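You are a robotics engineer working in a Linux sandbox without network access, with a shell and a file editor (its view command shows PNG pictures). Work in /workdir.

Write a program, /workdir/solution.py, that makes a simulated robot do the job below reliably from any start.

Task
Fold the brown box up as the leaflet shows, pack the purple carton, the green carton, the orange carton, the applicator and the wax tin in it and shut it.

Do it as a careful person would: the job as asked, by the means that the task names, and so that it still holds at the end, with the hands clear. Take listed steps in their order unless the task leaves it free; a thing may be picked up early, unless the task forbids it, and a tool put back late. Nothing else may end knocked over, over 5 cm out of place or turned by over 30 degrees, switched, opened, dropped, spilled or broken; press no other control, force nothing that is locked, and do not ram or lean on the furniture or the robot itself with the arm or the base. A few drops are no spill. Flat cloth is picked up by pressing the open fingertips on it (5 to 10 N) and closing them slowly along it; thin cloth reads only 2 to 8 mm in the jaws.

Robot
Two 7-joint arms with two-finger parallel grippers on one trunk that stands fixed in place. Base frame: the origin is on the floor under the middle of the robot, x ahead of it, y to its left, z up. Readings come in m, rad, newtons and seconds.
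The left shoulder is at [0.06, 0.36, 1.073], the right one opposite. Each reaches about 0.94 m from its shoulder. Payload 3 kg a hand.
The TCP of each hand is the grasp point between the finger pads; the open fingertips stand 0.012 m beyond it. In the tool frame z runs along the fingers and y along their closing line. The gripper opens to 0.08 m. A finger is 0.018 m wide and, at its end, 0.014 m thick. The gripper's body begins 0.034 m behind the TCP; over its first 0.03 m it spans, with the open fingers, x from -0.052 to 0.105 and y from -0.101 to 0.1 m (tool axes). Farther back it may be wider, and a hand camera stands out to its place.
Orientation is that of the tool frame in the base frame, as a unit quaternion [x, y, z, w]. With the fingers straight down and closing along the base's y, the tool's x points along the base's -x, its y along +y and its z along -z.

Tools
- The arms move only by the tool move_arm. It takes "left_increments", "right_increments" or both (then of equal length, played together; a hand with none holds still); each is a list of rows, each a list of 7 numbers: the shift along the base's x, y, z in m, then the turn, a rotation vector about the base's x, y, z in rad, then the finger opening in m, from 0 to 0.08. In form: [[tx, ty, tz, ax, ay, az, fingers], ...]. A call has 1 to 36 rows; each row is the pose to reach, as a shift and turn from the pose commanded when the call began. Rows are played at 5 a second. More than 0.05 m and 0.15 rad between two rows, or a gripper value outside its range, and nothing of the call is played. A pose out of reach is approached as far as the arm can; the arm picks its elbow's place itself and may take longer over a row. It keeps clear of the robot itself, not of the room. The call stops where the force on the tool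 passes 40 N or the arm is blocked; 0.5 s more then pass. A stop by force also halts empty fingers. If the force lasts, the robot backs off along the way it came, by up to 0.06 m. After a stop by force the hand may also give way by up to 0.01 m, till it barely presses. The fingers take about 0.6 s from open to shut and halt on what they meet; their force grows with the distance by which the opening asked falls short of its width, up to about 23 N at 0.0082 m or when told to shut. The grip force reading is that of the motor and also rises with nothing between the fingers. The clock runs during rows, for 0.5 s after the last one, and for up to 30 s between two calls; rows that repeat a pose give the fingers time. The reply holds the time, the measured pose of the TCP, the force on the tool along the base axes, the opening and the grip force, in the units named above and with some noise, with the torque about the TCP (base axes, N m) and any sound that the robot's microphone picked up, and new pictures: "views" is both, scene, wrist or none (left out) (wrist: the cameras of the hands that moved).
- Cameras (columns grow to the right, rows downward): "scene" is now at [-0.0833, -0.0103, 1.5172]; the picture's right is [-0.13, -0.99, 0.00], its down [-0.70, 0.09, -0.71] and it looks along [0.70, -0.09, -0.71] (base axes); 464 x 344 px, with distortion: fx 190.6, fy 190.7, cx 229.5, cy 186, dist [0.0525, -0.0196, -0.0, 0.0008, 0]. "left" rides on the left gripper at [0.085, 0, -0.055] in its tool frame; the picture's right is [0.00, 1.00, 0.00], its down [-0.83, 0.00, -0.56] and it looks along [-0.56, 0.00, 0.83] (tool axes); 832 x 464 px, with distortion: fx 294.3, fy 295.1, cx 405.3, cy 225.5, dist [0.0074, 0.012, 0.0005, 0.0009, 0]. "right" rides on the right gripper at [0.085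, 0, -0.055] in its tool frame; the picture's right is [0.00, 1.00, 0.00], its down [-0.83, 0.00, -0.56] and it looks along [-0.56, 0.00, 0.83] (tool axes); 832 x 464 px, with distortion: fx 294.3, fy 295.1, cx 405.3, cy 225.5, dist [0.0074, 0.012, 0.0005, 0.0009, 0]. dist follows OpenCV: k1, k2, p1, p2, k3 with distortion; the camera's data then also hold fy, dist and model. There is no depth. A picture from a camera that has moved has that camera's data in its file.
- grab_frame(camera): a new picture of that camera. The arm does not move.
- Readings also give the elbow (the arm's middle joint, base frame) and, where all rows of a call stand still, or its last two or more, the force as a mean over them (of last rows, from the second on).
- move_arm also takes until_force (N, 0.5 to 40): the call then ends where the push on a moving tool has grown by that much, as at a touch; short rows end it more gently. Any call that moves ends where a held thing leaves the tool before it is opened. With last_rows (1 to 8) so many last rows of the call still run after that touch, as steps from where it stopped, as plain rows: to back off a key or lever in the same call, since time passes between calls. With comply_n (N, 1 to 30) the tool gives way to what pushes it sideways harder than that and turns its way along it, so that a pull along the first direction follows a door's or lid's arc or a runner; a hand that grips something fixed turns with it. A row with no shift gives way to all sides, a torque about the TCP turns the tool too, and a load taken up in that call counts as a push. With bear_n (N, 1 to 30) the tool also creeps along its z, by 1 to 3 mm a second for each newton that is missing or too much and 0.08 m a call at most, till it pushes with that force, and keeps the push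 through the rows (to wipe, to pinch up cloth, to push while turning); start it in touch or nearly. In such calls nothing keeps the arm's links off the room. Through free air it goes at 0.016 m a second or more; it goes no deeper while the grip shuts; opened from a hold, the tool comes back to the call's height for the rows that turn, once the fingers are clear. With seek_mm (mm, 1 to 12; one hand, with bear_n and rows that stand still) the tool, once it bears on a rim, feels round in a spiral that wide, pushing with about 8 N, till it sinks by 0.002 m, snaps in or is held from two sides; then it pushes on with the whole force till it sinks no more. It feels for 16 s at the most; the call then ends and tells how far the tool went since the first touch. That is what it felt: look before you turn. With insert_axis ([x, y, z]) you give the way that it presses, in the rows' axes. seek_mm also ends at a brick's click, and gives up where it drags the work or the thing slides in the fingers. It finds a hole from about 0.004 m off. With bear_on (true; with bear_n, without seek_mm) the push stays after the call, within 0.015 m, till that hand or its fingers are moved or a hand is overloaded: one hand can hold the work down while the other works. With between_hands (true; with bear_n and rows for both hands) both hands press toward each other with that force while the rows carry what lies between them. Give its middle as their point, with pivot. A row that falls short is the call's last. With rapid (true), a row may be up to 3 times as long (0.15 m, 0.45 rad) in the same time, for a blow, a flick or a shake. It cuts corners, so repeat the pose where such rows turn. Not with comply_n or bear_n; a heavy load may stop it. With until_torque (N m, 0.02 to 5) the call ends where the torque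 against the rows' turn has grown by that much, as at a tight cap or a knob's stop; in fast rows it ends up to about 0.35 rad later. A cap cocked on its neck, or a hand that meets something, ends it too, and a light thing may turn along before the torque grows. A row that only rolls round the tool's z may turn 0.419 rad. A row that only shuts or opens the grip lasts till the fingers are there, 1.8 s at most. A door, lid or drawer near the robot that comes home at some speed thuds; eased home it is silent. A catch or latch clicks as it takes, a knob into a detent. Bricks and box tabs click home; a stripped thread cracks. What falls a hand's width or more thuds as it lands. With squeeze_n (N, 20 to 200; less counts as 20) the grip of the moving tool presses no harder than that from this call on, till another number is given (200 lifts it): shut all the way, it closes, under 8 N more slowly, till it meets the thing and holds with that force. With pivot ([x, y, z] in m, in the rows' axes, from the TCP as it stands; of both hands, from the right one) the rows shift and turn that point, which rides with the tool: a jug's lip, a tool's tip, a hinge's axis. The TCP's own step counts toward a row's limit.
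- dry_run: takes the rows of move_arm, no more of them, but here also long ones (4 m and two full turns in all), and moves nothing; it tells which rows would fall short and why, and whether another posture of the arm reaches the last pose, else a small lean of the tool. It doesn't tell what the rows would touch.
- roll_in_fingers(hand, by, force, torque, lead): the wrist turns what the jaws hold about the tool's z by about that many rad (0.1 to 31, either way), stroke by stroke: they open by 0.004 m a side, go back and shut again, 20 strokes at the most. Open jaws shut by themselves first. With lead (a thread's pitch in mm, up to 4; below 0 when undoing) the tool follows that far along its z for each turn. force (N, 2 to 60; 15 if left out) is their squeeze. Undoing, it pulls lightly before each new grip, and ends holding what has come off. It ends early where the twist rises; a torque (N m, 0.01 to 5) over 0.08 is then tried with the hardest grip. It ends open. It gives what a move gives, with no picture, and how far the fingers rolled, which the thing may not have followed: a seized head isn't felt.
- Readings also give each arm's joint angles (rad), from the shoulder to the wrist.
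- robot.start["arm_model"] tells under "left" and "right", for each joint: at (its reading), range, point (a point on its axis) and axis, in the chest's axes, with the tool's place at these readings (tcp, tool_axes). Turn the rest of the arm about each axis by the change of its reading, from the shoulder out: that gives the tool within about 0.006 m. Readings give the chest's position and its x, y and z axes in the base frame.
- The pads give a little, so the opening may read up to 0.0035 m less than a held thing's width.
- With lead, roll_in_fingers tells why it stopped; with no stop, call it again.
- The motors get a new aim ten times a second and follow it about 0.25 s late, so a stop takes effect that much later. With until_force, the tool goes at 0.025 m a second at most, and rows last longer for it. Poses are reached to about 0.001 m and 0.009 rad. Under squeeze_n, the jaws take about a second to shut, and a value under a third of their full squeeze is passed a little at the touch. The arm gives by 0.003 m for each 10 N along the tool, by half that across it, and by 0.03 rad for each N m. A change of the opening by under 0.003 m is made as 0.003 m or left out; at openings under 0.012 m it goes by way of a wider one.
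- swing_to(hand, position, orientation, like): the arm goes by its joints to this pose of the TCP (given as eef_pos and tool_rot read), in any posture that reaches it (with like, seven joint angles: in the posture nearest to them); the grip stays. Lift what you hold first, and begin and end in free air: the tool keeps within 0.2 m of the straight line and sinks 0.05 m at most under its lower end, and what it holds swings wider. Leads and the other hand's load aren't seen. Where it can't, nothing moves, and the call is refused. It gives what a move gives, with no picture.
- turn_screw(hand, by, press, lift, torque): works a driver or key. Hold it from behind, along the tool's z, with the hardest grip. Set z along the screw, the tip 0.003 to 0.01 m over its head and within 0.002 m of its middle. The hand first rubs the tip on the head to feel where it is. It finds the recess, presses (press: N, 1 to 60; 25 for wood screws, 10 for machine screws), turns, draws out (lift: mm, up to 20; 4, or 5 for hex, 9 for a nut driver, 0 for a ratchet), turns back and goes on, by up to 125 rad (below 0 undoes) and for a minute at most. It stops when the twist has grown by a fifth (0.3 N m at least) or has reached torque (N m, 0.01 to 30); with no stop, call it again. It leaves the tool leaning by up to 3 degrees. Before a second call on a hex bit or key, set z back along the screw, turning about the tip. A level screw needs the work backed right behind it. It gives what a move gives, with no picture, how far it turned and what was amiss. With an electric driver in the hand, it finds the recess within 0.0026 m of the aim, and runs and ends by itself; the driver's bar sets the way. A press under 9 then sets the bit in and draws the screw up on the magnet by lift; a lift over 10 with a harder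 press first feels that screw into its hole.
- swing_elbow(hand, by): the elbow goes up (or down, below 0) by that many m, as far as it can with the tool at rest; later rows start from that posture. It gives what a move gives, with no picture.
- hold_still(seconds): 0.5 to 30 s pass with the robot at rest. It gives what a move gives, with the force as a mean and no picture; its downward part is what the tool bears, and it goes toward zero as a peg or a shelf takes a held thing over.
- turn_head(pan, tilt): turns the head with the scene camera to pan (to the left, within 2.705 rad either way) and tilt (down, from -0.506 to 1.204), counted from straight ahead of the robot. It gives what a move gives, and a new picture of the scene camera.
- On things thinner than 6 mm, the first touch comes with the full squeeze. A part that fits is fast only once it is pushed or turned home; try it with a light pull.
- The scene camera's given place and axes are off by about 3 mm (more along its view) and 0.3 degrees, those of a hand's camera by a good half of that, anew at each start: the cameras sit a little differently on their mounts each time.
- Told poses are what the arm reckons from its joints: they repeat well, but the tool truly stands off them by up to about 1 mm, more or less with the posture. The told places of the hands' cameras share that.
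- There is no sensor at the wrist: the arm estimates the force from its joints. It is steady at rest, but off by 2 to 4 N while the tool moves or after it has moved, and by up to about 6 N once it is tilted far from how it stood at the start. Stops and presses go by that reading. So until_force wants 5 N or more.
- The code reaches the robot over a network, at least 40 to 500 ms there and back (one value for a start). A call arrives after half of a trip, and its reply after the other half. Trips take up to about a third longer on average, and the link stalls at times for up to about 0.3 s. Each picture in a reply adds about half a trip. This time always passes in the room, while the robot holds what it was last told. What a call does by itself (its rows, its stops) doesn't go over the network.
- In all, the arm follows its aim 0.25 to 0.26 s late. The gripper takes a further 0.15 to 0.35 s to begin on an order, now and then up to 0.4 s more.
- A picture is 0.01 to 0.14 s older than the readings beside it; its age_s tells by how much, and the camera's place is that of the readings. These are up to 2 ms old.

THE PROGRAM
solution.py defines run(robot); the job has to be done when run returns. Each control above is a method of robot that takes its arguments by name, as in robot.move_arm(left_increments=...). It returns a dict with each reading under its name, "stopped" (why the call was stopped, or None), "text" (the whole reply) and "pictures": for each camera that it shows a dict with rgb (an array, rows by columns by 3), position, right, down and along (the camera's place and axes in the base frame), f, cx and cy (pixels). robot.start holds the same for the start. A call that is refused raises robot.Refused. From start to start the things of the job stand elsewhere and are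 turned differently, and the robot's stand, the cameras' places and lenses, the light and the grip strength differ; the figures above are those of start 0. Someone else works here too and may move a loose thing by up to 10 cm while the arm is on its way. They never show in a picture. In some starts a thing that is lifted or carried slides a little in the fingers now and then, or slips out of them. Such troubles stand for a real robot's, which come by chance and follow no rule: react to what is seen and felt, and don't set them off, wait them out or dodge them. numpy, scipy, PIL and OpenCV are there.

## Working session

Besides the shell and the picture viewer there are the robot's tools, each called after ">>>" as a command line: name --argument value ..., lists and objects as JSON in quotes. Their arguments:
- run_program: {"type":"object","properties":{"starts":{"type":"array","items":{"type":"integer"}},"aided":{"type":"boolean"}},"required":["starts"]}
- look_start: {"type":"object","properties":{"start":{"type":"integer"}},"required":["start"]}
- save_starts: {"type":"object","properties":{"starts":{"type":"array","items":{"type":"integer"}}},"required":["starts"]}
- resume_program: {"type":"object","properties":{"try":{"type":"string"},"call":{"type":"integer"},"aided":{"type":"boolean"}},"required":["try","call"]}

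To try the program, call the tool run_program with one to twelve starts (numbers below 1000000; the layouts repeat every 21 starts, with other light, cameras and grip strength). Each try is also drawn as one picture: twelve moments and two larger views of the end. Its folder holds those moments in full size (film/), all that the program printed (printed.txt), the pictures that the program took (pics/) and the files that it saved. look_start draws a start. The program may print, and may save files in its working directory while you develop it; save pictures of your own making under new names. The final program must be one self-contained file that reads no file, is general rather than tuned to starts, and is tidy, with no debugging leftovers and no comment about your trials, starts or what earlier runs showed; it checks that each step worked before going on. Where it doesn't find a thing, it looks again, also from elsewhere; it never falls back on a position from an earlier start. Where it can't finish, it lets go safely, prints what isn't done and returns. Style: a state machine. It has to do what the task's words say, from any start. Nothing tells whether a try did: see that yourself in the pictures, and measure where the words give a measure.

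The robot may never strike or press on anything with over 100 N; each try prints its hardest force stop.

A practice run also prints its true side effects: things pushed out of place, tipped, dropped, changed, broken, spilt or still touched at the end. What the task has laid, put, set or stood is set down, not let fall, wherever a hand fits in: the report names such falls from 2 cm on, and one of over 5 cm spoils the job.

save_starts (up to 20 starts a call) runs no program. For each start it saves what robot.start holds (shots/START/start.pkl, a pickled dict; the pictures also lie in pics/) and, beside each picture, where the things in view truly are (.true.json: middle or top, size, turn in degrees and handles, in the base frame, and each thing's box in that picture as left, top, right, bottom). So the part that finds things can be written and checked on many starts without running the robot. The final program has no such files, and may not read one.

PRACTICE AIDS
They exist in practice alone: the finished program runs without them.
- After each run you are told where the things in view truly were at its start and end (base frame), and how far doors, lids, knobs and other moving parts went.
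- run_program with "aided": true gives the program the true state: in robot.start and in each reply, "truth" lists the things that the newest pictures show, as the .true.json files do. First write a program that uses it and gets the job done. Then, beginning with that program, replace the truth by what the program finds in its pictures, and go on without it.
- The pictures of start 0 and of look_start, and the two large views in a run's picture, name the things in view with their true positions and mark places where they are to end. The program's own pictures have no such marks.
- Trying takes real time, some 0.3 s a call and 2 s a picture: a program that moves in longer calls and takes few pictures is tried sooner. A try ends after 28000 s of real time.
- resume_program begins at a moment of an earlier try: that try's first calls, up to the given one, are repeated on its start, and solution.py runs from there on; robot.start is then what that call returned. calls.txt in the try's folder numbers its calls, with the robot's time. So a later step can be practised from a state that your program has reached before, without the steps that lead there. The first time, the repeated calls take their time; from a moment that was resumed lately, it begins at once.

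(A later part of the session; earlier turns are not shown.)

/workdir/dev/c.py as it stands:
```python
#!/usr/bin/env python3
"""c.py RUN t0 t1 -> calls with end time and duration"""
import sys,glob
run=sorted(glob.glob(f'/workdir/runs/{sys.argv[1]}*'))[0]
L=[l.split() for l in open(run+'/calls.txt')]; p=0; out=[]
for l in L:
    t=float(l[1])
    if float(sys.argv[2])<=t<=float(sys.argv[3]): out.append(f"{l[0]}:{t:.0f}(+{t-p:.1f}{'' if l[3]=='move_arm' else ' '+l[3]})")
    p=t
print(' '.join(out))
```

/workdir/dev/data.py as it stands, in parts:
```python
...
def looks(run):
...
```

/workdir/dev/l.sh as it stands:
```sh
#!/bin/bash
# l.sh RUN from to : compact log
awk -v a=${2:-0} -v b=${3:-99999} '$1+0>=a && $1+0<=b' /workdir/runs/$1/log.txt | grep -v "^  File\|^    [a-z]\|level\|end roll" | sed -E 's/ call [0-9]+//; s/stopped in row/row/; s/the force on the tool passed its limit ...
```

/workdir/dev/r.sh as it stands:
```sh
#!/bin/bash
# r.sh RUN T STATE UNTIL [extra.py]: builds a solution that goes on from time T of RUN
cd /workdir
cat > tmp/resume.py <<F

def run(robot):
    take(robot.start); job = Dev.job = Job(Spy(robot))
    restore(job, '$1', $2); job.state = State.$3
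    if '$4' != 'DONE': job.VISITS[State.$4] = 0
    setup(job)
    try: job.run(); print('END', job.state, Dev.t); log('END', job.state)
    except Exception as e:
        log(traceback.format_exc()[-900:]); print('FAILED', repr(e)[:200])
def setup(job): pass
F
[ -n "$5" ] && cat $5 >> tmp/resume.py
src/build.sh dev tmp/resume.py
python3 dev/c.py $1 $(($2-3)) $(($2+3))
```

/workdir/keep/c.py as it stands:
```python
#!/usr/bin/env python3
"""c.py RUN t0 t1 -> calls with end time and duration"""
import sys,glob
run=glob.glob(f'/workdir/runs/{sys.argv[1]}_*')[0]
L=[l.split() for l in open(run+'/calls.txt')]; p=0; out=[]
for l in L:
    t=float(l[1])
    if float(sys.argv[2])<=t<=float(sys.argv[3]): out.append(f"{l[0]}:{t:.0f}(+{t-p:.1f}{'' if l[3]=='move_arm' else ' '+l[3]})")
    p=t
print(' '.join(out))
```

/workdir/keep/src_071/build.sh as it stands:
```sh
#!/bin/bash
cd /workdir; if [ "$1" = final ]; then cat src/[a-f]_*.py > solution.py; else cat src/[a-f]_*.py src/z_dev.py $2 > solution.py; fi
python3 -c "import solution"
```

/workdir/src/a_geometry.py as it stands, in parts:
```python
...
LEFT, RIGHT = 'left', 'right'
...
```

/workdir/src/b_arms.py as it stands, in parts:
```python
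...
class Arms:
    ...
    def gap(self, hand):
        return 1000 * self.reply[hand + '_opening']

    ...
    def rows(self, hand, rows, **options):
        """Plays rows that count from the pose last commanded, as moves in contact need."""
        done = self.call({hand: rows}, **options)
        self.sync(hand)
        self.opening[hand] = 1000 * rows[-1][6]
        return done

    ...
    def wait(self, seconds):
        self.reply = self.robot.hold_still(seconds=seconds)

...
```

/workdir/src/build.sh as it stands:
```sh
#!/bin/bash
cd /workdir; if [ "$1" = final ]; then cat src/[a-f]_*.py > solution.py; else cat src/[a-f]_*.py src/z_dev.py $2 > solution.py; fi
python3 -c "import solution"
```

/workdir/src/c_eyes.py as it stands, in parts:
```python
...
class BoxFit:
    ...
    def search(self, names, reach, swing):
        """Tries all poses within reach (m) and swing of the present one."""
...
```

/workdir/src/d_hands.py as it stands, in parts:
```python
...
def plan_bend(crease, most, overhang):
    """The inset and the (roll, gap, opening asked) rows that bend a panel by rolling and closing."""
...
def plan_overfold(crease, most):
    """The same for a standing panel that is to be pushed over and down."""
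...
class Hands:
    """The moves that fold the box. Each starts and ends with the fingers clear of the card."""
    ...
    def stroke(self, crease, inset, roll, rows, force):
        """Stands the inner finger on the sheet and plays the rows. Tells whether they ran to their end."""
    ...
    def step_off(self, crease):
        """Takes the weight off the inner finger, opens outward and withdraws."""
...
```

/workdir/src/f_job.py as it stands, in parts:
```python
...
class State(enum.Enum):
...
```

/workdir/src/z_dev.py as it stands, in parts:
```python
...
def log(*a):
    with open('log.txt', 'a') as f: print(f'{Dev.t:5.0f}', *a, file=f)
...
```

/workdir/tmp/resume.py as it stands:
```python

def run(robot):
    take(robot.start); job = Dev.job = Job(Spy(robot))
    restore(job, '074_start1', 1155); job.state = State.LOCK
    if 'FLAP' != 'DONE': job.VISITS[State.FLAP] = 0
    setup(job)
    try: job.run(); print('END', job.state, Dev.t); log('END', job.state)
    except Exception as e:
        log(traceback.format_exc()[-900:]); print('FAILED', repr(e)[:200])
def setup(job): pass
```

```bash
cd /workdir; grep -n "shut_lid" runs/081_start42/log.txt | head; T=$(grep shut_lid runs/081_start42/log.txt | head -1 | awk '{print $1}'); W=220 dev/l.sh 081_start42 $((T-20)) $((T+420)) | grep -v " moved"
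```

```text
320: 2699 shut_lid call 1009

 2679 down gap 27.5 z 11 F 7 in hand [ 0. -1. -5.] tilt 0 |  (0.629,-0.186,+2.1)
 2688 goods in: pur[-53. -24.] gre[47. 40.] ora[ -2. -22.] app[ 50. -32.] wax[-40. 44.] |  (0.629,-0.186,+2.1)
 2699 shut_lid
 2726 ready (0.628,-0.185,+3.0) LID=36 RBE=90 LBE=90 0 [1. 1. 1.] [ 1. -1. -1.]
 2730 squeezed (0.598,-0.185,+3.0) LID=34 RW=143 LW=45 0 [ 9. -2. 5.] [-5. 1. -1.]
 2733 down (0.599,-0.190,+6.0) FL=92 RW=130 LW=29 1 [2. 2. 9.] [-1. -0. -2.]
 2734 let go (0.601,-0.190,+7.0) RW=88 LW=35 0 [-1. -1. 2.] [ 2. -0. -2.]
 2742 home (0.585,-0.187,+13.0) RW=113 0 [ 4. 0. 14.] [ 1. 0. -3.]
 2746 -> 175.5
 2764 NOBOX (0.524,-0.169,+26.0) BW=86 LID=43 RW=79 LW=42 E(-43.8,-36.4,-26.3) E:BW+4 E:LID+42 E:FL+9 E:RW+11 E:LW+48 q0.11
 2772 SOUND heard: thud, thud, thud
 2776 NOBOX (0.488,-0.264,-16.0) E(-207.3,-131.7,15.8) E:BW+4 E:LID+42 E:FL+9 E:RW+11 E:LW+48 q0.09
 2776 lost SETBACK the box is not found
 2795 NOBOX (0.488,-0.264,-16.0) E(-157.7,-285.3,13.7) E:BW+4 E:LID+42 E:FL+9 E:RW+11 E:LW+48 q0.03
 2807 NOBOX (0.488,-0.264,-16.0) E(-209.2,-134.7,16.0) E:BW+4 E:LID+42 E:FL+9 E:RW+11 E:LW+48 q0.11
 2807 lost SETBACK the box is not found
 2827 NOBOX (0.488,-0.264,-16.0) E(-202.4,-295.7,13.5) E:BW+4 E:LID+42 E:FL+9 E:RW+11 E:LW+48 q0.01
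 2839 NOBOX (0.488,-0.264,-16.0) E(-218.1,-103.2,16.0) E:BW+4 E:LID+42 E:FL+9 E:RW+11 E:LW+48 q0.12
 2839 lost SETBACK the box is not found
 2859 NOBOX (0.488,-0.264,-16.0) E(-158.2,-284.8,14.0) E:BW+4 E:LID+42 E:FL+9 E:RW+11 E:LW+48 q0.01
 2871 NOBOX (0.488,-0.264,-16.0) E(-218.9,-101.0,16.1) E:BW+4 E:LID+42 E:FL+9 E:RW+11 E:LW+48 q0.09
 2871 lost SETBACK the box is not found
 2891 NOBOX (0.488,-0.264,-16.0) E(-158.3,-285.3,14.1) E:BW+4 E:LID+42 E:FL+9 E:RW+11 E:LW+48 q0.02
 2904 NOBOX (0.488,-0.264,-16.0) E(-76.2,-119.3,15.9) E:BW+4 E:LID+42 E:FL+9 E:RW+11 E:LW+48 q0.11
 2904 lost SETBACK the box is not found
 2923 NOBOX (0.488,-0.264,-16.0) E(-158.3,-285.3,14.3) E:BW+4 E:LID+42 E:FL+9 E:RW+11 E:LW+48 q0.02
 2935 NOBOX (0.488,-0.264,-16.0) E(-215.2,-103.8,16.0) E:BW+4 E:LID+42 E:FL+9 E:RW+11 E:LW+48 q0.11
 2935 lost SETBACK the box is not found
 2955 NOBOX (0.488,-0.264,-16.0) E(-158.9,-285.2,14.7) E:BW+4 E:LID+42 E:FL+9 E:RW+11 E:LW+48 q0.03
 2967 NOBOX (0.488,-0.264,-16.0) E(-214.8,-104.7,16.1) E:BW+4 E:LID+42 E:FL+9 E:RW+11 E:LW+48 q0.09
 2967 lost SETBACK the box is not found
 2987 NOBOX (0.488,-0.264,-16.0) E(-202.3,-295.5,13.9) E:BW+4 E:LID+42 E:FL+9 E:RW+11 E:LW+48 q0.02
 2999 NOBOX (0.488,-0.264,-16.0) E(-218.3,-103.7,16.1) E:BW+4 E:LID+42 E:FL+9 E:RW+11 E:LW+48 q0.10
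 2999 lost SETBACK the box is not found
 3019 NOBOX (0.488,-0.264,-16.0) E(-158.2,-285.3,14.0) E:BW+4 E:LID+42 E:FL+9 E:RW+11 E:LW+48 q0.00
 3031 NOBOX (0.488,-0.264,-16.0) E(-218.3,-103.0,16.1) E:BW+4 E:LID+42 E:FL+9 E:RW+11 E:LW+48 q0.10
 3031 lost SETBACK the box is not found
 3044 END State.SHUT
```

```bash
cd /workdir && T=$(grep shut_lid runs/081_start4/log.txt | head -1 | awk '{print $1}'); W=220 dev/l.sh 081_start4 $((T-20)) | grep -v " moved"
```

```text
 2604 down gap 44.1 z 13 F 0 in hand [ 0. -0. -1.] tilt 0 |  (0.672,-0.241,+0.6)
 2612 goods in: pur[-53. -25.] gre[49. 41.] ora[ -3. -22.] app[ 50. -32.] wax[-41. 44.] |  (0.672,-0.241,+0.5)
 2623 shut_lid
 2651 ready (0.672,-0.241,+1.0) LID=39 RBE=90 LW=44 LBE=90 0 [ 2. -0. 2.] [ 0. -2. -1.]
 2654 squeezed (0.676,-0.239,-7.0) LID=42 RS=92 RW=80 LW=98 0 [7. 0. 3.] [-7. -2. 0.]
 2656 STOP row 8 (right hand): 40N
 2656 down (0.682,-0.221,-14.0) FL=103 RS=89 RW=67 LW=84 0 [ 0. -0. 2.] [-0. -3. -1.]
 2657 STOP row 3 (right hand): 40N
 2657 let go (0.683,-0.218,-13.0) WT=88 FL=109 RW=69 LW=52 0 [ 3. -2. 6.] [-2. -1. -1.]
 2659 STOP row 3 (right hand): 40N
 2659 home (0.690,-0.219,-11.0) FL=106 RW=62 0 [ 3. -2. 7.] [-1. -2. -0.]
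 2663 -> 154.5 |  (0.691,-0.218,-10.4) IW=91 BW=36 LID=18 FL=100 RW=48 RBE=87 LBE=85 E:LID+4 E:LW-9
 2680 shut_lid
 2708 ready (0.692,-0.218,-10.0) LID=75 LBE=87 0 [-1. -1. 1.] [ 0. -2. -1.]
 2711 squeezed (0.693,-0.219,-10.0) LID=74 0 [ 2. -2. 2.] [-2. -2. -1.]
 2714 down (0.694,-0.219,-10.0) LID=91 RW=38 LW=35 0 [ 1. -0. 4.] [-0. 1. -1.]
 2716 let go (0.706,-0.220,-9.0) 0 [-0. -0. 4.] [ 1. -0. -1.]
 2722 home (0.706,-0.221,-9.0) LID=103 RW=-11 LW=-10 0 [ 1. 3. 18.] [ 1. -1. -1.]
 2726 -> 169.5 |  (0.706,-0.221,-9.0) BW=48 LID=62 FL=102 RW=8 LW=9 E:BW-4 E:LID-28 E:RW+83 E:LW+81 q0.55
 2744 shut_lid
 2752 STOP row 16 (right hand): 40N
 2752 lost SETBACK the left hand did not arrive (row 16 (right hand): 40N |  (0.706,-0.221,-9.0) BW=45 LID=60 E:BW+46 E:LID+30 E:RW+83 E:LW+81 q0.77
 2776 press_lid
 2800 -> 52.100119987401385 |  (0.706,-0.221,-9.0) BW=38 LBE=85 E:BW-6 E:LID+7 E:RW+84 E:LW+81 q0.75
 2806 shut_lid
 2820 STOP row 16 (left hand): 40N
 2820 lost SETBACK the left hand did not arrive (row 16 (left hand): 40N |  (0.706,-0.221,-9.0) E:BW-24 E:LID+28 E:RW+82 E:LW+81
 2843 shut_lid
 2872 ready (0.707,-0.221,-9.0) 0 [ 1. -0. 2.] [ 0. -1. -1.]
 2874 squeezed (0.707,-0.221,-9.0) 0 [1. 0. 2.] [ 0. -1. -2.]
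 2878 down (0.707,-0.221,-9.0) LID=56 0 [ 2. -2. 0.] [ 1. -2. -1.]
 2879 let go (0.707,-0.221,-9.0) 0 [ 0. -2. -1.] [ 1. -1. 0.]
 2886 home (0.707,-0.221,-9.0) 0 [-1. -1. 1.] [ 0. -1. 0.]
 2891 -> 180.0 |  (0.707,-0.221,-9.0) E:BW-4 E:LID+21 E:RW+82 E:LW+81
 2909 shut_lid
 2922 STOP row 16 (left hand): 40N
 2922 lost SETBACK the left hand did not arrive (row 16 (left hand): 40N |  (0.707,-0.221,-9.0) E(-0.1,1.9,-0.3) E:BW+5 E:LID-6 E:RW+82 E:LW+81
 2944 shut_lid
 2974 ready (0.707,-0.222,-9.0) 0 [ 0. -1. 1.] [-0. -1. -1.]
 2976 squeezed (0.707,-0.222,-9.0) 0 [ 1. -2. 0.] [-2. -2. -0.]
 2979 down (0.707,-0.222,-9.0) 0 [ 3. -0. 3.] [ 1. -3. 2.]
 2981 let go (0.707,-0.222,-9.0) 0 [ 1. -1. 2.] [ 1. -1. -2.]
 2988 home (0.707,-0.222,-9.0) 0 [ 0. -3. 5.] [ 1. -1. 0.]
 2992 -> 180.0 |  (0.707,-0.222,-9.0) E(-0.1,1.0,-0.5) E:BW+52 E:LID+35 E:RW+82 E:LW+81 q0.79
 3023 END State.DONE
```

```bash
cd /workdir && for r in 074_start5 074_start8 074_start3 074_start12 074_start21 081_start6 081_start9 081_start4 081_start42; do python3 - $r <<'E'
import sys,json; sys.path.insert(0,'dev'); import data
r=sys.argv[1]
T=[int(l.split()[0]) for l in open(f'runs/{r}/log.txt') if 'shut_lid call' in l][0]
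L=[json.loads(l) for l in open(f'runs/{r}/looks.jsonl')]
l=[l for l in L if l['kind']=='box' and l['t']<=T+1][-1]
f=l['true'][3]; e=l['est'][3]
print(r,T,*[f"{n}={f[n]:.0f}/{e[n]:.0f}" for n in('back','lid','flap','near wing','far wing','near back ear','far back ear')])
E
grep -E "ready|squeezed| down \(|let go|home" runs/$r/log.txt | head -5 | cut -c7-130; done
```

```text
074_start5 2091 back=29/27 lid=-1/2 flap=97/95 near wing=50/50 far wing=52/51 near back ear=88/88 far back ear=85/86
   ready (0.632,-0.294,+2.0) LID=36 RBE=90 LBE=90 0 [ 2. -2.  2.] [-0. -0.  0.]
   squeezed (0.629,-0.289,+5.0) LID=34 RW=100 LW=89 0 [ 5. -2.  4.] [-6. -0.  0.]
   down (0.631,-0.292,+6.0) LID=59 0 [3. 0. 6.] [-3. -1.  2.]
   let go (0.637,-0.292,+6.0) RW=88 LW=87 0 [ 2. -1.  1.] [-1. -0.  0.]
   home (0.638,-0.292,+6.0) LID=88 0 [2. 1. 5.] [-1. -0.  0.]
074_start8 2051 back=29/27 lid=-1/3 flap=99/99 near wing=48/47 far wing=53/53 near back ear=88/88 far back ear=84/85
   ready (0.630,-0.172,+1.0) LID=36 RBE=90 LBE=90 0 [ 0. -2.  0.] [-4. -0.  3.]
   squeezed (0.627,-0.168,+4.0) LID=34 RW=99 LW=90 0 [ 6. -2.  2.] [-10.  -1.   3.]
   down (0.630,-0.173,+6.0) LID=61 0 [ 0. -2.  7.] [-8.  0.  5.]
   let go (0.636,-0.175,+6.0) RW=88 LW=87 0 [-1. -2. -0.] [-4.  0.  3.]
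   home (0.636,-0.175,+6.0) LID=89 0 [ 0. -1.  6.] [-4.  0.  3.]
074_start3 1696 back=29/27 lid=-1/3 flap=95/95 near wing=50/50 far wing=52/53 near back ear=88/88 far back ear=88/87
   ready (0.672,-0.280,+1.0) LID=37 RBE=90 LBE=90 0 [-1. -0.  0.] [ 0.  1. -0.]
   squeezed (0.670,-0.275,+4.0) LID=34 RW=98 LW=91 0 [6. 1. 1.] [-5.  2. -1.]
   down (0.672,-0.279,+5.0) LID=59 RW=101 0 [2. 2. 4.] [-2.  1.  0.]
   let go (0.677,-0.279,+5.0) RW=88 LW=87 0 [-1.  1. -0.] [ 2.  0. -1.]
   home (0.677,-0.279,+5.0) LID=75 0 [-6. -1. 34.] [ 2.  0. -1.]
074_start12 1892 back=29/27 lid=-1/3 flap=94/96 near wing=50/50 far wing=51/51 near back ear=87/87 far back ear=85/85
   ready (0.628,-0.173,+1.0) LID=36 RBE=90 LBE=90 0 [-2. -1.  0.] [-2. -2. -1.]
   squeezed (0.626,-0.168,+3.0) LID=34 RW=98 LW=89 0 [ 4. -1.  0.] [-5. -2. -0.]
   down (0.629,-0.171,+5.0) LID=59 LW=91 0 [2. 1. 6.] [-4. -2.  0.]
   let go (0.633,-0.172,+5.0) RW=88 LW=87 0 [-2. -0.  0.] [-1. -1.  0.]
   home (0.633,-0.172,+5.0) LID=74 0 [-1.  2. 13.] [-1. -1. -0.]
074_start21 1823 back=28/28 lid=-1/1 flap=95/94 near wing=52/52 far wing=58/57 near back ear=86/86 far back ear=86/86
   ready (0.616,-0.184,+2.0) LID=37 RBE=90 LBE=90 0 [ 0. -1.  1.] [ 1.  2. -2.]
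   squeezed (0.615,-0.180,+5.0) LID=34 RW=98 LW=92 0 [4. 2. 2.] [-3.  3. -1.]
   down (0.618,-0.183,+6.0) LID=61 LW=93 0 [1. 2. 6.] [-0.  3. -2.]
   let go (0.621,-0.184,+6.0) RW=88 LW=87 0 [-1.  0.  0.] [ 2.  3. -1.]
   home (0.622,-0.184,+6.0) WT=92 LID=75 0 [-4. -2. 35.] [ 2.  2. -1.]
081_start6 1869 back=28/28 lid=-1/1 flap=100/99 near wing=52/51 far wing=54/53 near back ear=87/88 far back ear=84/85
   ready (0.624,-0.185,+3.0) LID=36 RBE=90 LBE=90 0 [-1. -0.  1.] [-0.  2. -2.]
   squeezed (0.621,-0.179,+5.0) LID=33 RW=99 LW=89 0 [6. 1. 1.] [-4.  1. -4.]
   down (0.623,-0.183,+6.0) LID=59 RW=101 0 [0. 1. 6.] [-2.  2. -4.]
   let go (0.632,-0.182,+6.0) RW=88 LW=87 0 [-2. -1. -1.] [ 2.  2. -2.]
   home (0.632,-0.183,+6.0) LID=89 0 [0. 2. 5.] [ 2.  2. -2.]
081_start9 2208 back=29/26 lid=-1/4 flap=101/100 near wing=48/47 far wing=54/54 near back ear=88/89 far back ear=84/85
   ready (0.630,-0.215,+1.0) LID=37 RBE=90 LBE=90 0 [-1. -2. -0.] [4. 0. 0.]
   squeezed (0.629,-0.210,+4.0) LID=34 RW=97 LW=93 0 [ 5. -2.  2.] [-1.  0.  1.]
   down (0.630,-0.213,+5.0) LID=59 RW=101 LW=90 0 [ 3. -2.  5.] [-0. -1.  1.]
   let go (0.635,-0.212,+4.0) RW=88 LW=87 0 [-1. -2.  1.] [ 3. -0.  1.]
   home (0.635,-0.212,+4.0) LID=88 0 [-1. -2.  5.] [ 4. -0.  1.]
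081_start4 2623 back=29/27 lid=-1/2 flap=100/99 near wing=48/47 far wing=40/42 near back ear=87/88 far back ear=84/85
   ready (0.672,-0.241,+1.0) LID=39 RBE=90 LW=44 LBE=90 0 [ 2. -0.  2.] [ 0. -2. -1.]
   squeezed (0.676,-0.239,-7.0) LID=42 RS=92 RW=80 LW=98 0 [7. 0. 3.] [-7. -2.  0.]
   down (0.682,-0.221,-14.0) FL=103 RS=89 RW=67 LW=84 0 [ 0. -0.  2.] [-0. -3. -1.]
   let go (0.683,-0.218,-13.0) WT=88 FL=109 RW=69 LW=52 0 [ 3. -2.  6.] [-2. -1. -1.]
   home (0.690,-0.219,-11.0) FL=106 RW=62 0 [ 3. -2.  7.] [-1. -2. -0.]
081_start42 2699 back=29/27 lid=-1/2 flap=101/101 near wing=50/49 far wing=40/41 near back ear=86/87 far back ear=86/87
   ready (0.628,-0.185,+3.0) LID=36 RBE=90 LBE=90 0 [1. 1. 1.] [ 1. -1. -1.]
   squeezed (0.598,-0.185,+3.0) LID=34 RW=143 LW=45 0 [ 9. -2.  5.] [-5.  1. -1.]
   down (0.599,-0.190,+6.0) FL=92 RW=130 LW=29 1 [2. 2. 9.] [-1. -0. -2.]
   let go (0.601,-0.190,+7.0) RW=88 LW=35 0 [-1. -1.  2.] [ 2. -0. -2.]
   home (0.585,-0.187,+13.0) RW=113 0 [ 4.  0. 14.] [ 1.  0. -3.]
```

```bash
cd /workdir && ls runs/081_start42/ runs/081_start42/film; awk '$2>2695 && $2<2766' runs/081_start42/calls.txt | tr '\n' ';' | sed 's/ s move_arm//g'; ls runs/081_start42/pics/*.png | tail -70 | head -30 | xargs -n1 basename | tr '\n' ' '; cat dev/m.py
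```

```text
runs/081_start42/:
calls.txt
film
film.png
log.txt
looks.jsonl
pics
printed.txt
solution.py

runs/081_start42/film:
00_0s.png
01_99s.png
02_174s.png
03_348s.png
04_672s.png
05_1031s.png
06_1279s.png
07_1765s.png
08_2416s.png
09_2733s.png
10_2742s.png
11_3044s.png
1028 2698.7;1029 2698.8 s grab_frame;1030 2705.2;1031 2706.4;1032 2707.7;1033 2708.5;1034 2712.9;1035 2718.9;1036 2720.7;1037 2726.3;1038 2726.4 s grab_frame;1039 2729.6;1040 2729.7 s grab_frame;1041 2732.8;1042 2732.9 s grab_frame;1043 2734.5;1044 2734.6 s grab_frame;1045 2735.9;1046 2737.1;1047 2738.3;1048 2739.5;1049 2740.7;1050 2741.9;1051 2742.0 s grab_frame;1052 2743.9;1053 2744.9;1054 2746.2;1055 2751.9;1056 2756.9 s swing_to;1057 2759.9;1058 2760.0 s grab_frame;1059 2763.9;1060 2764.0 s grab_frame;732_right.png 734_right.png 737_left.png 740_right.png 747_right.png 749_right.png 752_right.png 754_right.png 759_left.png 761_left.png 769_right.png 771_right.png 774_left.png 776_left.png 784_right.png 786_right.png 791_left.png 793_left.png 801_right.png 803_right.png 806_left.png 808_left.png 816_right.png 818_right.png 822_left.png 824_left.png 833_right.png 835_right.png 838_left.png 840_left.png #!/usr/bin/env python3
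"""montage: m.py run idx_cam ... (rot 180 for wrist)"""
import sys, glob
from PIL import Image, ImageDraw
run=glob.glob(f'/workdir/runs/{sys.argv[1]}*')[0]
args=sys.argv[2:]
sc=1.0; cols=2
fs=[]
for a in args:
    if a.startswith('s='): sc=float(a[2:])
    elif a.startswith('c='): cols=int(a[2:])
    else: fs+=sorted(glob.glob(f'{run}/pics/{a}*.png'))
W,H=int(832*sc),int(464*sc)
M=Image.new('RGB',(W*min(cols,len(fs)),H*((len(fs)+cols-1)//cols)))
for i,f in enumerate(fs):
    m=Image.open(f).convert('RGB')
    if 'scene' in f:
        w,h=m.size; m=m.crop((w*0.2,h*0.25,w*0.85,h*0.25+w*0.65*464/832))
    else: m=m.rotate(180)
    m=m.resize((W,H),Image.LANCZOS); ImageDraw.Draw(m).text((4,4),f.split('/')[-1],fill=(255,0,0))
    M.paste(m,((i%cols)*W,(i//cols)*H))
M.save('/workdir/tmp/a.png')
```

```bash
cd /workdir && python3 -c "
from PIL import Image
a=[Image.open(f'runs/081_start42/film/{n}') for n in ('09_2733s.png','10_2742s.png')]
print(a[0].size)
M=Image.new('RGB',(a[0].width*2,a[0].height)); [M.paste(x,(i*a[0].width,0)) for i,x in enumerate(a)]; M.save('tmp/a.png')"
```

```text
(640, 400)
```

View /workdir/tmp/a.png

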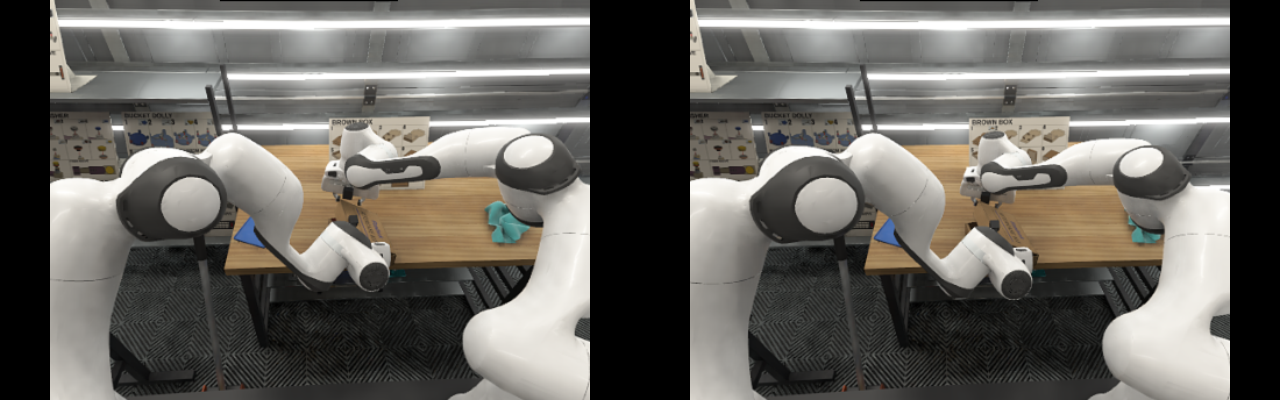

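```bash
cd /workdir && T=$(grep press_ridge runs/081_start2/log.txt | tail -1 | awk '{print $1}'); awk -v a=$T '$1+0>=a' runs/081_start2/log.txt | grep -v " moved" | sed -E 's/ call [0-9]+//; s/stopped in row/row/; s/the force on the tool passed its limit.*/40N/; s/ +/ /g' | cut -c1-110 | head -90; grep room runs/081*/log.txt | head; grep -A1 "press_lid" runs/081_start[69]/log.txt | grep -- "->"
```

```text
 1002 box (0.631,-0.196,-0.2) FW=90 WT=92 IW=87 RS=89 RFE=90 RBE=43 LS=89 LFE=90 E(0.4,2.0,-0.1) q0.82
 1002 press_ridge
 1014 -> 54.800695977032746
 1022 box (0.631,-0.196,-0.3) q0.85
 1022 carry
 1042 box (0.629,-0.150,-0.1) q0.96
 1042 pry fold 0 w 45
 1059 level table 0.90 roll -2.41 high -0.13 F 19 e 109
 1064 end roll 31.3 inset 10.4 gap 38.5 grip 0 F 5,21
 1076 box (0.629,-0.143,-0.4) FL=7 q1.02
 1076 bend 140 fold 7 w 45
 1089 end roll 32.3 inset 43.0 gap 60.0 grip 0 F 9,20
 1101 box (0.628,-0.134,-0.5) q0.97
 1101 bend 140 fold 8 w 45
 1115 end roll 32.3 inset 42.8 gap 57.2 grip 0 F 8,20
 1128 box (0.628,-0.128,-0.5) q1.01
 1128 carry
 1149 box (0.630,-0.150,+0.1) q0.97
 1149 bend 140 fold 9 w 45
 1163 end roll 31.3 inset 43.1 gap 62.6 grip 0 F 8,23
 1174 box (0.628,-0.145,-0.1) FL=31 q0.94
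 1174 bend 140 fold 30 w 45
 1187 STOP row 8 (right hand): 40N
 1187 end roll 8.0 inset 48.4 gap 68.0 grip 1 F 2,2
 1200 box (0.627,-0.129,+0.4) q0.96
 1200 carry
 1220 box (0.630,-0.152,-0.4) q0.94
 1220 bend 140 fold 30 w 45
 1232 STOP row 8 (right hand): 40N
 1232 end roll 8.0 inset 49.0 gap 67.4 grip 0 F 2,2
 1244 box (0.628,-0.135,+0.2) q0.94
 1244 bend 140 fold 30 w 45
 1255 STOP row 10 (right hand): 40N
 1255 end roll 13.3 inset 47.6 gap 62.4 grip 1 F 2,13
 1269 box (0.627,-0.111,+0.3) FL=33 q0.98
 1269 carry
 1289 box (0.629,-0.152,-0.3) q0.93
 1289 bend 140 fold 32 w 45
 1301 STOP row 9 (right hand): 40N
 1301 end roll 11.1 inset 48.2 gap 64.3 grip 2 F 1,4
 1313 box (0.629,-0.133,+0.1) q0.97
 1313 bend 140 fold 32 w 45
 1325 STOP row 7 (right hand): 40N
 1325 end roll 6.5 inset 49.0 gap 69.5 grip 1 F 1,3
 1337 box (0.627,-0.117,+0.4) q0.95
 1337 carry
 1358 box (0.629,-0.151,+0.0) q0.92
 1358 bend 140 fold 32 w 45
 1370 STOP row 6 (right hand): 40N
 1370 end roll 3.6 inset 50.5 gap 73.7 grip 1 F 1,2
 1381 box (0.627,-0.138,+0.5) q0.93
 1381 bend 140 fold 33 w 45
 1395 STOP row 9 (right hand): 40N
 1395 end roll 11.1 inset 49.2 gap 63.4 grip 1 F -0,3
 1407 box (0.626,-0.113,+0.5) q0.94
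 1407 carry
 1428 box (0.630,-0.151,+0.1) q0.94
 1428 bend 140 fold 32 w 45
 1440 STOP row 7 (right hand): 40N
 1440 end roll 5.8 inset 49.9 gap 69.7 grip 1 F 2,2
 1452 box (0.629,-0.132,+0.5) q0.93
 1452 bend 140 fold 33 w 45
 1465 STOP row 5 (right hand): 40N
 1465 end roll 0.9 inset 51.2 gap 73.6 grip 0 F 1,2
 1477 box (0.628,-0.116,+0.8) q0.94
 1477 carry
 1497 box (0.630,-0.150,-0.2) q0.91
 1497 bend 140 fold 32 w 45
 1509 STOP row 9 (right hand): 40N
 1509 end roll 9.8 inset 49.4 gap 67.0 grip 0 F 2,4
 1521 box (0.630,-0.129,+0.1) q0.95
 1521 carry
 1540 box (0.629,-0.151,-0.1) q0.94
 1540 bend 140 fold 32 w 45
 1552 STOP row 7 (right hand): 40N
 1552 end roll 6.0 inset 50.4 gap 69.6 grip 0 F 1,2
 1564 box (0.629,-0.134,+0.2) q0.94
 1564 bend 140 fold 33 w 45
 1576 STOP row 7 (right hand): 40N
 1576 end roll 5.0 inset 50.8 gap 69.4 grip 0 F 1,3
 1587 box (0.629,-0.116,+0.2) q0.93
 1587 carry
 1607 box (0.629,-0.151,-0.1) q0.95
 1607 bend 140 fold 33 w 45
 1621 STOP row 11 (right hand): 40N
 1621 end roll 15.7 inset 49.0 gap 55.2 grip 1 F 1,2
 1634 box (0.628,-0.123,+0.1) FL=40 q0.95
 1634 carry
 1653 box (0.629,-0.150,+0.2) q0.97
 1653 bend 140 fold 40 w 45
runs/081_start2/log.txt:   45 room edge 0.520 tray [0.566 0.056] [0.914 0.274] towel -0.576 mount [ 0.6 -1.5 -1.1 -0.3  1.6  0.1] (0.669,-0.187,-12.2) 
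runs/081_start4/log.txt:   45 room edge 0.570 tray [ 0.598 -0.028] [0.924 0.114] towel -0.670 mount [-1.1  0.5 -4.4 -0.7  2.7  2.9] (0.723,-0.263,+1.5) 
runs/081_start42/log.txt:   46 room edge 0.520 tray [0.588 0.016] [0.936 0.252] towel -0.676 mount [-0.2  1.9 -0.4  1.   0.3  0.8] (0.702,-0.222,-4.0) 
runs/081_start6/log.txt:   46 room edge 0.518 tray [0.558 0.074] [0.9   0.262] towel -0.576 mount [-0.7  0.6 -0.8  1.1  2.1 -0.4] (0.701,-0.117,+15.9) 
runs/081_start7/log.txt:   47 room edge 0.568 tray [0.59  0.038] [0.924 0.314] towel -0.626 mount [ 1.2 -0.5  3.9 -0.4  1.7 -1.7] (0.719,-0.224,-0.0) 
runs/081_start9/log.txt:   48 room edge 0.518 tray [ 0.546 -0.004] [0.878 0.166] towel -0.676 mount [ 0.7  0.1  0.3  0.4 -2.  -1.2] (0.683,-0.228,+8.8) 
runs/081_start6/log.txt- 1958    -> 53.300023994361396
runs/081_start9/log.txt- 2303    -> 52.80031166869614
```

```bash
cd /workdir && T=$(grep pull_front runs/081_start7/log.txt | head -1 | awk '{print $1}'); W=260 dev/l.sh 081_start7 $((T-40)) | grep -v " moved" | head -36
```

```text
 |  (0.663,-0.224,+1.6) WT=49
 844 carry |  (0.668,-0.191,+0.3)
 875 pull_front |  (0.667,-0.187,+0.6) FW=32 WT=44 RS=84 RBE=44 LS=83 LBE=48
 907 roll_front
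 944 short left [ 0.622 -0.099 0.743] by 0.020 0.01 stretch 0.647 F [-0. -2. 0.] ['roll_front', 'set_jaws', 'shift', 'move'] [0.447, 0.997, 0.318, 1.365, -0.363, 0.824, 0.881]
 947 STOP row 2 (left hand): 40N
 953 short left [ 0.622 -0.099 0.743] by 0.011 0.01 stretch 0.647 F [ 0. -3. 0.] ['roll_front', 'set_jaws', 'shift', 'move'] [0.459, 1.0, 0.297, 1.374, -0.346, 0.81, 0.873]
 961 short left [ 0.622 -0.099 0.743] by 0.010 0.01 stretch 0.647 F [ 0. -1. -1.] ['roll_front', 'set_jaws', 'shift', 'move'] [0.476, 1.004, 0.276, 1.361, -0.332, 0.817, 0.862]
 963 STOP row 2 (left hand): 40N
 969 short left [ 0.622 -0.099 0.743] by 0.011 0.01 stretch 0.647 F [ 1. -1. -0.] ['roll_front', 'set_jaws', 'shift', 'move'] [0.489, 0.998, 0.26, 1.363, -0.311, 0.817, 0.857]
 978 short left [ 0.622 -0.099 0.743] by 0.010 0.01 stretch 0.647 F [-1. -1. 0.] ['roll_front', 'set_jaws', 'shift', 'move'] [0.503, 0.998, 0.239, 1.36, -0.297, 0.819, 0.846]
 980 short left [ 0.622 -0.117 0.832] by 0.021 0.02 stretch 0.670 F [ 0. -1. -1.] ['lock', 'g', 'roll_front', 'move'] [0.581, 0.96, 0.208, 1.234, -0.295, 1.077, 0.88] |  (0.666,-0.194,+1.5) FW=89 WT=71 IW=103 RS=88 RFE=90 LS=88 LFE=90 E(-0.3,2.5,-0.1) E:FW-4 E
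 996 roll_front
 1003 short left [ 0.619 -0.126 0.822] by 0.189 0.49 stretch 0.674 F [-1. -1. -1.] ['roll_front', 'travel', 'must', 'move'] [-1.695, -0.63, 2.176, 1.908, 0.52, 0.97, -0.218]
 1003 lost SETBACK the left hand did not arrive (out of reach)
 1007 short left [0.576 0.032 1.014] by 0.019 0.00 stretch 0.560 F [-1. -1. -2.] ['run', 'withdraw', 'retreat', 'move'] [-1.485, -0.712, 1.854, 1.82, 0.635, 1.215, -0.298]
 1022 parked right [-2. 1.32 1.84 2.26 -1.21 1.61 -1.27] |  (0.666,-0.194,+1.5)
 1030 roll_front
 1037 short left [ 0.619 -0.123 0.822] by 0.162 0.43 stretch 0.672 F [-5. 5. 0.] ['roll_front', 'travel', 'must', 'move'] [-1.707, -0.695, 2.194, 1.834, 0.569, 0.993, -0.148]
 1037 lost SETBACK the left hand did not arrive (out of reach)
 1041 short left [0.582 0.009 1.005] by 0.028 0.01 stretch 0.574 F [-1. -0. -1.] ['run', 'withdraw', 'retreat', 'move'] [-1.581, -0.71, 1.983, 1.752, 0.604, 1.192, -0.162]
 1044 STOP row 8 (right hand): 40N |  (0.666,-0.194,+1.5)
 1064 roll_front
 1071 short left [ 0.619 -0.123 0.822] by 0.163 0.43 stretch 0.673 F [-4. 4. -1.] ['roll_front', 'travel', 'must', 'move'] [-1.702, -0.693, 2.19, 1.843, 0.571, 0.983, -0.154]
 1071 lost SETBACK the left hand did not arrive (out of reach)
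 1075 short left [0.582 0.01 1.005] by 0.027 0.01 stretch 0.573 F [-0. -1. -3.] ['run', 'withdraw', 'retreat', 'move'] [-1.587, -0.686, 2.002, 1.758, 0.567, 1.18, -0.147]
 1078 STOP row 8 (right hand): 40N |  (0.666,-0.194,+1.5)
 1098 roll_front
 1105 short left [ 0.619 -0.123 0.822] by 0.162 0.43 stretch 0.672 F [-4. 4. -1.] ['roll_front', 'travel', 'must', 'move'] [-1.705, -0.695, 2.192, 1.838, 0.572, 0.986, -0.152]
 1105 lost SETBACK the left hand did not arrive (out of reach)
 1108 short left [0.582 0.009 1.005] by 0.071 0.02 stretch 0.573 F [-8. 2. -4.] ['run', 'withdraw', 'retreat', 'move'] [-1.592, -0.749, 2.035, 1.805, 0.637, 1.094, -0.188] |  (0.666,-0.194,+1.5)
 1131 roll_front
 1139 short left [ 0.619 -0.123 0.822] by 0.160 0.43 stretch 0.672 F [-6. 6. -1.] ['roll_front', 'travel', 'must', 'move'] [-1.707, -0.698, 2.196, 1.834, 0.578, 0.986, -0.152]
 1139 lost SETBACK the left hand did not arrive (out of reach)
 1142 short left [0.583 0.007 1.004] by 0.099 0.00 stretch 0.573 F [-6. 6. -2.] ['run', 'withdraw', 'retreat', 'move'] [-1.7, -0.698, 2.187, 1.831, 0.571, 0.991, -0.14] |  (0.666,-0.194,+1.5)
 1165 roll_front
```

```bash
cd /workdir && cat > dev/strokes.py <<'E'
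import sys,glob,re,collections
# one line per run: the strokes on each one-handed panel
for d in sorted(sum((glob.glob(f'/workdir/runs/{a}*') for a in sys.argv[2:]),[])):
    L=open(d+'/log.txt').read().split('\n'); out=collections.defaultdict(list); F=collections.defaultdict(float); cur=None; locked=False
    for l in L:
        w=l.split()
        if len(w)<2: continue
        if w[1] in('pry','bend','overfold'):
            wd=w[w.index('w')+1]
            name='WT' if wd=='58.5' else ('RS' if F['RS']<70 else 'LS') if wd=='53' else 'FL' if w[1]=='overfold' or (w[1]=='bend' and w[2]=='140') or (w[1]=='pry' and F['FL']<60) else 'RW' if F['RW']<float(sys.argv[1]) else 'LW'
            cur=[name,w[1][0],'']
        elif w[1]=='STOP' and cur and 'held' not in l: cur[2]+='!'+re.search(r'row (\d+)',l)[1]
        elif w[1]=='carry': out['carry'].append(1)
        elif w[1] in('box','NOBOX'):
            for k,v in re.findall(r' ([A-Z]+)=(-?\d+)',l): F[k]=float(v)
            if cur: out[cur[0]].append(f"{cur[1]}{F[cur[0]]+(F['IW'] if cur[0]=='WT' else 0):.0f}{cur[2]}"); cur=None
    n=len(out.pop('carry',[]))
    print(d.split('/')[-1],f'carry {n}',*[f"| {k}: {' '.join(v)}" for k,v in out.items()])
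E
python3 dev/strokes.py 40 074 081
```

```text
074_start1 carry 7 | RS: p15 b29 | LS: p5 b5!16 b5 b5 b8 b8!1 b30 | WT: p0 p0 p2 p2 p4 p9 b9 b18 b18 b27 b51!27
074_start12 carry 9 | RS: p15 b32 | LS: p0!1 p8 b31 | WT: p0 p3 p8 b8 b16!16 b26 b66 | FL: p14 b37 b43!11 b43!8 b52!11 b52!7 b75 o96 | RW: b50 | LW: p6 b10 b32 b32!9 b32!9 b52!13
074_start21 carry 7 | RS: p11 b29!16 | LS: p14!14 b32 | WT: p4 p8 b8 b8 b14 b14!13 b23 b70 | FL: p5 b7 b7 b31 b73 o96 | RW: b52 | LW: p12 b38 b58
074_start3 carry 7 | RS: p0 p10 b30 | LS: p6 b6 b9 b29 | WT: p6 b6 b6 b17 b27 b66 | FL: p15 b39 b74 o95 | RW: b50 | LW: p9 b32 b52
074_start5 carry 13 | RS: p4 b25 | LS: p2 p16 b32 | WT: p7 b7 b16 b27 b68 | FL: p6 b33 b33!9 b33!7 b70 o70!6 o85!23 o87!19 o87!4 o98 | RW: b25!19 b50 | LW: p5 b13 b22 b33 b52
074_start8 carry 8 | RS: p16 b33 | LS: p11 b32 | WT: p8 b14 b25 b36!19 b42!18 b68 | FL: p14 b36!3 b36!8 b36!7 b74 o85!20 o100 | RW: b49 | LW: p16 b37 b53
081_start2 carry 21 | RS: p10 b10 b30 | LS: p8 b8 b24 | WT: p2 p2 p9 b11 b18 b24 b28 b47!24 b67 | FL: p7 b7 b7 b31 b31!8 b31!8 b33!10 b33!9 b33!7 b33!6 b33!9 b33!7 b33!5 b33!9 b33!7 b33!7 b40!11 b40!7 b41!10 b41!10 b41!9 b41!8 b41!10
081_start4 carry 14 | RS: p7 b7 b7 b9 b29 | LS: p7 b7 b7 b24 | WT: p6 b6 b6 b6 b6 b6 b6 b6 b7 b7 b7 b7 b7 b7 b7 b7 b7 b7 b7 b7 b7 b7 b7 b7 b7 b7 b7 b7 b7!2 b16 b26 b66 | FL: p14 b37 b73 o102 | RW: b48 | LW: p8 b8 b11 b35 b40!10
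081_start42 carry 5 | RS: p5 b13 b33 | LS: p6 b12 b33 | WT: p4 p9 b20 b29 b69 | FL: p6 b30 b30!9 b74 o102 | RW: b50 | LW: p3 p17 b40
081_start6 carry 8 | RS: p0 p16 b16!6 b34 | LS: p15 b31!15 | WT: p8 b19 b26 b67 | FL: p15 b38 b69 o102 | RW: b26 b52 | LW: p11 b35 b54
081_start7 carry 4 | RS: p14 b34 | LS: p9 b29 | WT: p8 b8 b8 b8 b8 b8 b8 b15 b25 b49!27
081_start9 carry 8 | RS: p0 p0 p4 b14 b30 | LS: p3 b11 b30 | WT: p0 p0 p0 p0 p4 p9 b9 b9 b9 b18 b18 b23 b70 | FL: p3 p17 b40 b76 o103 | RW: b49 | LW: p5 b31 b55
```

```bash
cd /workdir && cat > tmp/x1.py <<'E'
def setup(job):
    def bend(self, crease, most, overhang=False):
        log('bend', most, f'fold {crease.fold:.0f} w {crease.width}')
        self.stroke(crease, *plan_bend(crease, most, overhang), force=13)
        self.step_off(crease)
    def overfold(self, crease, most):
        log('overfold', most, f'fold {crease.fold:.0f} w {crease.width}')
        if self.stroke(crease, *plan_overfold(crease, most), force=12): self.arms.wait(5)
        self.step_off(crease)
    Hands.bend = bend; Hands.overfold = overfold; job.VISITS[State.FLAP] = 8
E
dev/r.sh 081_start2 1175 FLAP WINGS tmp/x1.py
```

```text
456:1174(+3.9) 457:1174(+0.1 grab_frame)
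```

>>> resume_program --try "081_start2" --call 457 --aided true

```text
start 2: the program ran to its end; ended at 1309 s after 55 calls; force stops 2, the hardest at 40 N; side effects: none; picture: runs/082_start2/film.png
truly, at the start (base frame, m): brown box middle [0.669, -0.187, 0.741], turned 168.0 degrees; purple carton middle [0.617, 0.2, 0.757], turned -107.0 degrees; brown box inside top [0.668, -0.189, 0.743], turned 168.0 degrees; green carton middle [0.679, 0.18, 0.753], turned -107.0 degrees; orange carton middle [0.74, 0.161, 0.754], turned -107.0 degrees; applicator middle [0.797, 0.144, 0.755], turned -107.0 degrees; wax tin middle [0.859, 0.124, 0.754], turned -107.0 degrees; brown box right side middle [0.544, -0.16, 0.741], turned to -0.0 degrees (shut 90.0, open 0.0); brown box right back ear middle [0.519, -0.275, 0.741], turned to 0.0 degrees (shut 90.0, open 0.0); brown box back wall middle [0.644, -0.303, 0.741], turned to -0.0 degrees (shut 90.0, open 0.0); brown box right front ear middle [0.568, -0.045, 0.741], turned to -0.0 degrees (shut 90.0, open 0.0); blue goods tray middle [0.737, 0.162, 0.744], turned -107.0 degrees; brown box front wall middle [0.694, -0.071, 0.741], turned to -0.0 degrees (shut 90.0, open 0.0); brown box right lid wing middle [0.505, -0.392, 0.741], turned to 0.0 degrees (shut 90.0, open 0.0); brown box wall top middle [0.7, -0.042, 0.741], turned to -0.0 degrees (shut 90.0, open 0.0); brown box lid middle [0.621, -0.413, 0.741], turned to 0.0 degrees (shut 90.0, open 0.0)
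truly, at the end (base frame, m): brown box middle [0.628, -0.153, 0.741], turned 180.0 degrees; purple carton middle [0.617, 0.2, 0.757], turned -107.0 degrees; brown box inside top [0.628, -0.155, 0.743], turned 180.0 degrees; green carton middle [0.679, 0.18, 0.753], turned -107.0 degrees; orange carton middle [0.74, 0.161, 0.754], turned -107.0 degrees; applicator middle [0.797, 0.144, 0.755], turned -107.0 degrees; wax tin middle [0.859, 0.124, 0.754], turned -107.0 degrees; brown box lid flap middle [0.628, -0.466, 0.763], turned to 101.7 degrees (shut 90.0, open 0.0); teal towel middle [0.698, -0.671, 0.759], its own corners [[0.714, -0.663, 0.741], [0.76, -0.75, 0.741], [0.714, -0.702, 0.79], [0.592, -0.605, 0.741]], 28% lying open; brown box right lid wing middle [0.51, -0.388, 0.742], turned to 0.7 degrees (shut 90.0, open 0.0); brown box lid middle [0.628, -0.384, 0.741], turned to -0.0 degrees (shut 90.0, open 0.0); brown box right back ear middle [0.546, -0.263, 0.768], turned to 43.4 degrees (shut 90.0, open 0.0); brown box left lid wing middle [0.746, -0.388, 0.742], turned to 0.4 degrees (shut 90.0, open 0.0); blue goods tray middle [0.737, 0.162, 0.744], turned -107.0 degrees
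truly, parts that move: brown box right side turns from 90 (shut) to 0 (open) degrees: -0 at the start, -0 to 143.4 on the way, 89.5 at the end; brown box right back ear turns from 90 (shut) to 0 (open) degrees: 0 at the start, -19.8 to 94.7 on the way, 43.4 at the end; brown box back wall turns from 90 (shut) to 0 (open) degrees: -0 at the start, -2.9 to 2.3 on the way, 0 at the end; brown box right front ear turns from 90 (shut) to 0 (open) degrees: -0 at the start, -19.8 to 139.5 on the way, 89.6 at the end; brown box front wall turns from 90 (shut) to 0 (open) degrees: -0 at the start, -0.6 to 90.5 on the way, 89.5 at the end; brown box right lid wing turns from 90 (shut) to 0 (open) degrees: 0 at the start, 0 to 0.7 on the way, 0.7 at the end; brown box wall top turns from 90 (shut) to 0 (open) degrees: -0 at the start, -0.1 to 131.1 on the way, 92.4 at the end; brown box lid turns from 90 (shut) to 0 (open) degrees: 0 at the start, -0.1 to 0.1 on the way, -0 at the end
Could not fold the lid's wings. Not done: fold the lid's wings; raise the back wall; pack the goods; shut the lid.
END State.WINGS 1308.6
```

```bash
cd /workdir && cat runs/082_start2/log.txt | cut -c1-100
```

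```text
 1174 bend 140 fold 30 w 45
 1186    end roll 26.2 inset 47.9 gap 24.2 grip 0 F 6,16
 1190    parked left [-2.05  0.71  2.02  2.51 -0.72  1.1  -1.12]
 1198    box (0.629,-0.102,+0.0) FW=90 WT=92 IW=87 FL=69 RS=90 RFE=90 RBE=43 LS=90 LFE=90 LBE=48 q0.
 1198 carry call 10
 1219    box (0.629,-0.151,-0.2)  q0.96
 1219 overfold 178 fold 67 w 45
 1229    STOP stopped in row 4 (right hand): the force on the tool passed its limit at 40
 1229    end roll 14.9 inset 64.8 gap 69.4 grip 0 F 1,1
 1241    box (0.629,-0.122,+0.0)  q0.97
 1241 carry call 30
 1262    box (0.629,-0.150,-0.0)  q0.97
 1262 overfold 178 fold 69 w 45
 1282    end roll 3.4 inset 67.8 gap 23.8 grip 0 F -0,16
 1295    box (0.628,-0.153,+0.0) FL=102 q0.95
 1309    parked right [-2.15  0.78  1.78  2.3  -0.83  1.19 -1.49]
 1309 END State.WINGS
```

```bash
cd /workdir && cat > tmp/x1.py <<'E'
def setup(job):
    A = job.arms
    for kw in ({}, {'squeeze_n': 20}):
        for o in (0.04, 0.0, 0.08):
            t = A.reply['time_s']; A.rows(RIGHT, [[0, 0, 0, 0, 0, 0, o]], **kw); log(kw, o, round(A.reply['time_s'] - t, 2), A.gap(RIGHT))
    job.VISITS[State.FLAP] = 6
E
dev/r.sh 081_start2 1175 FLAP WINGS tmp/x1.py
```

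```text
456:1174(+3.9) 457:1174(+0.1 grab_frame)
```

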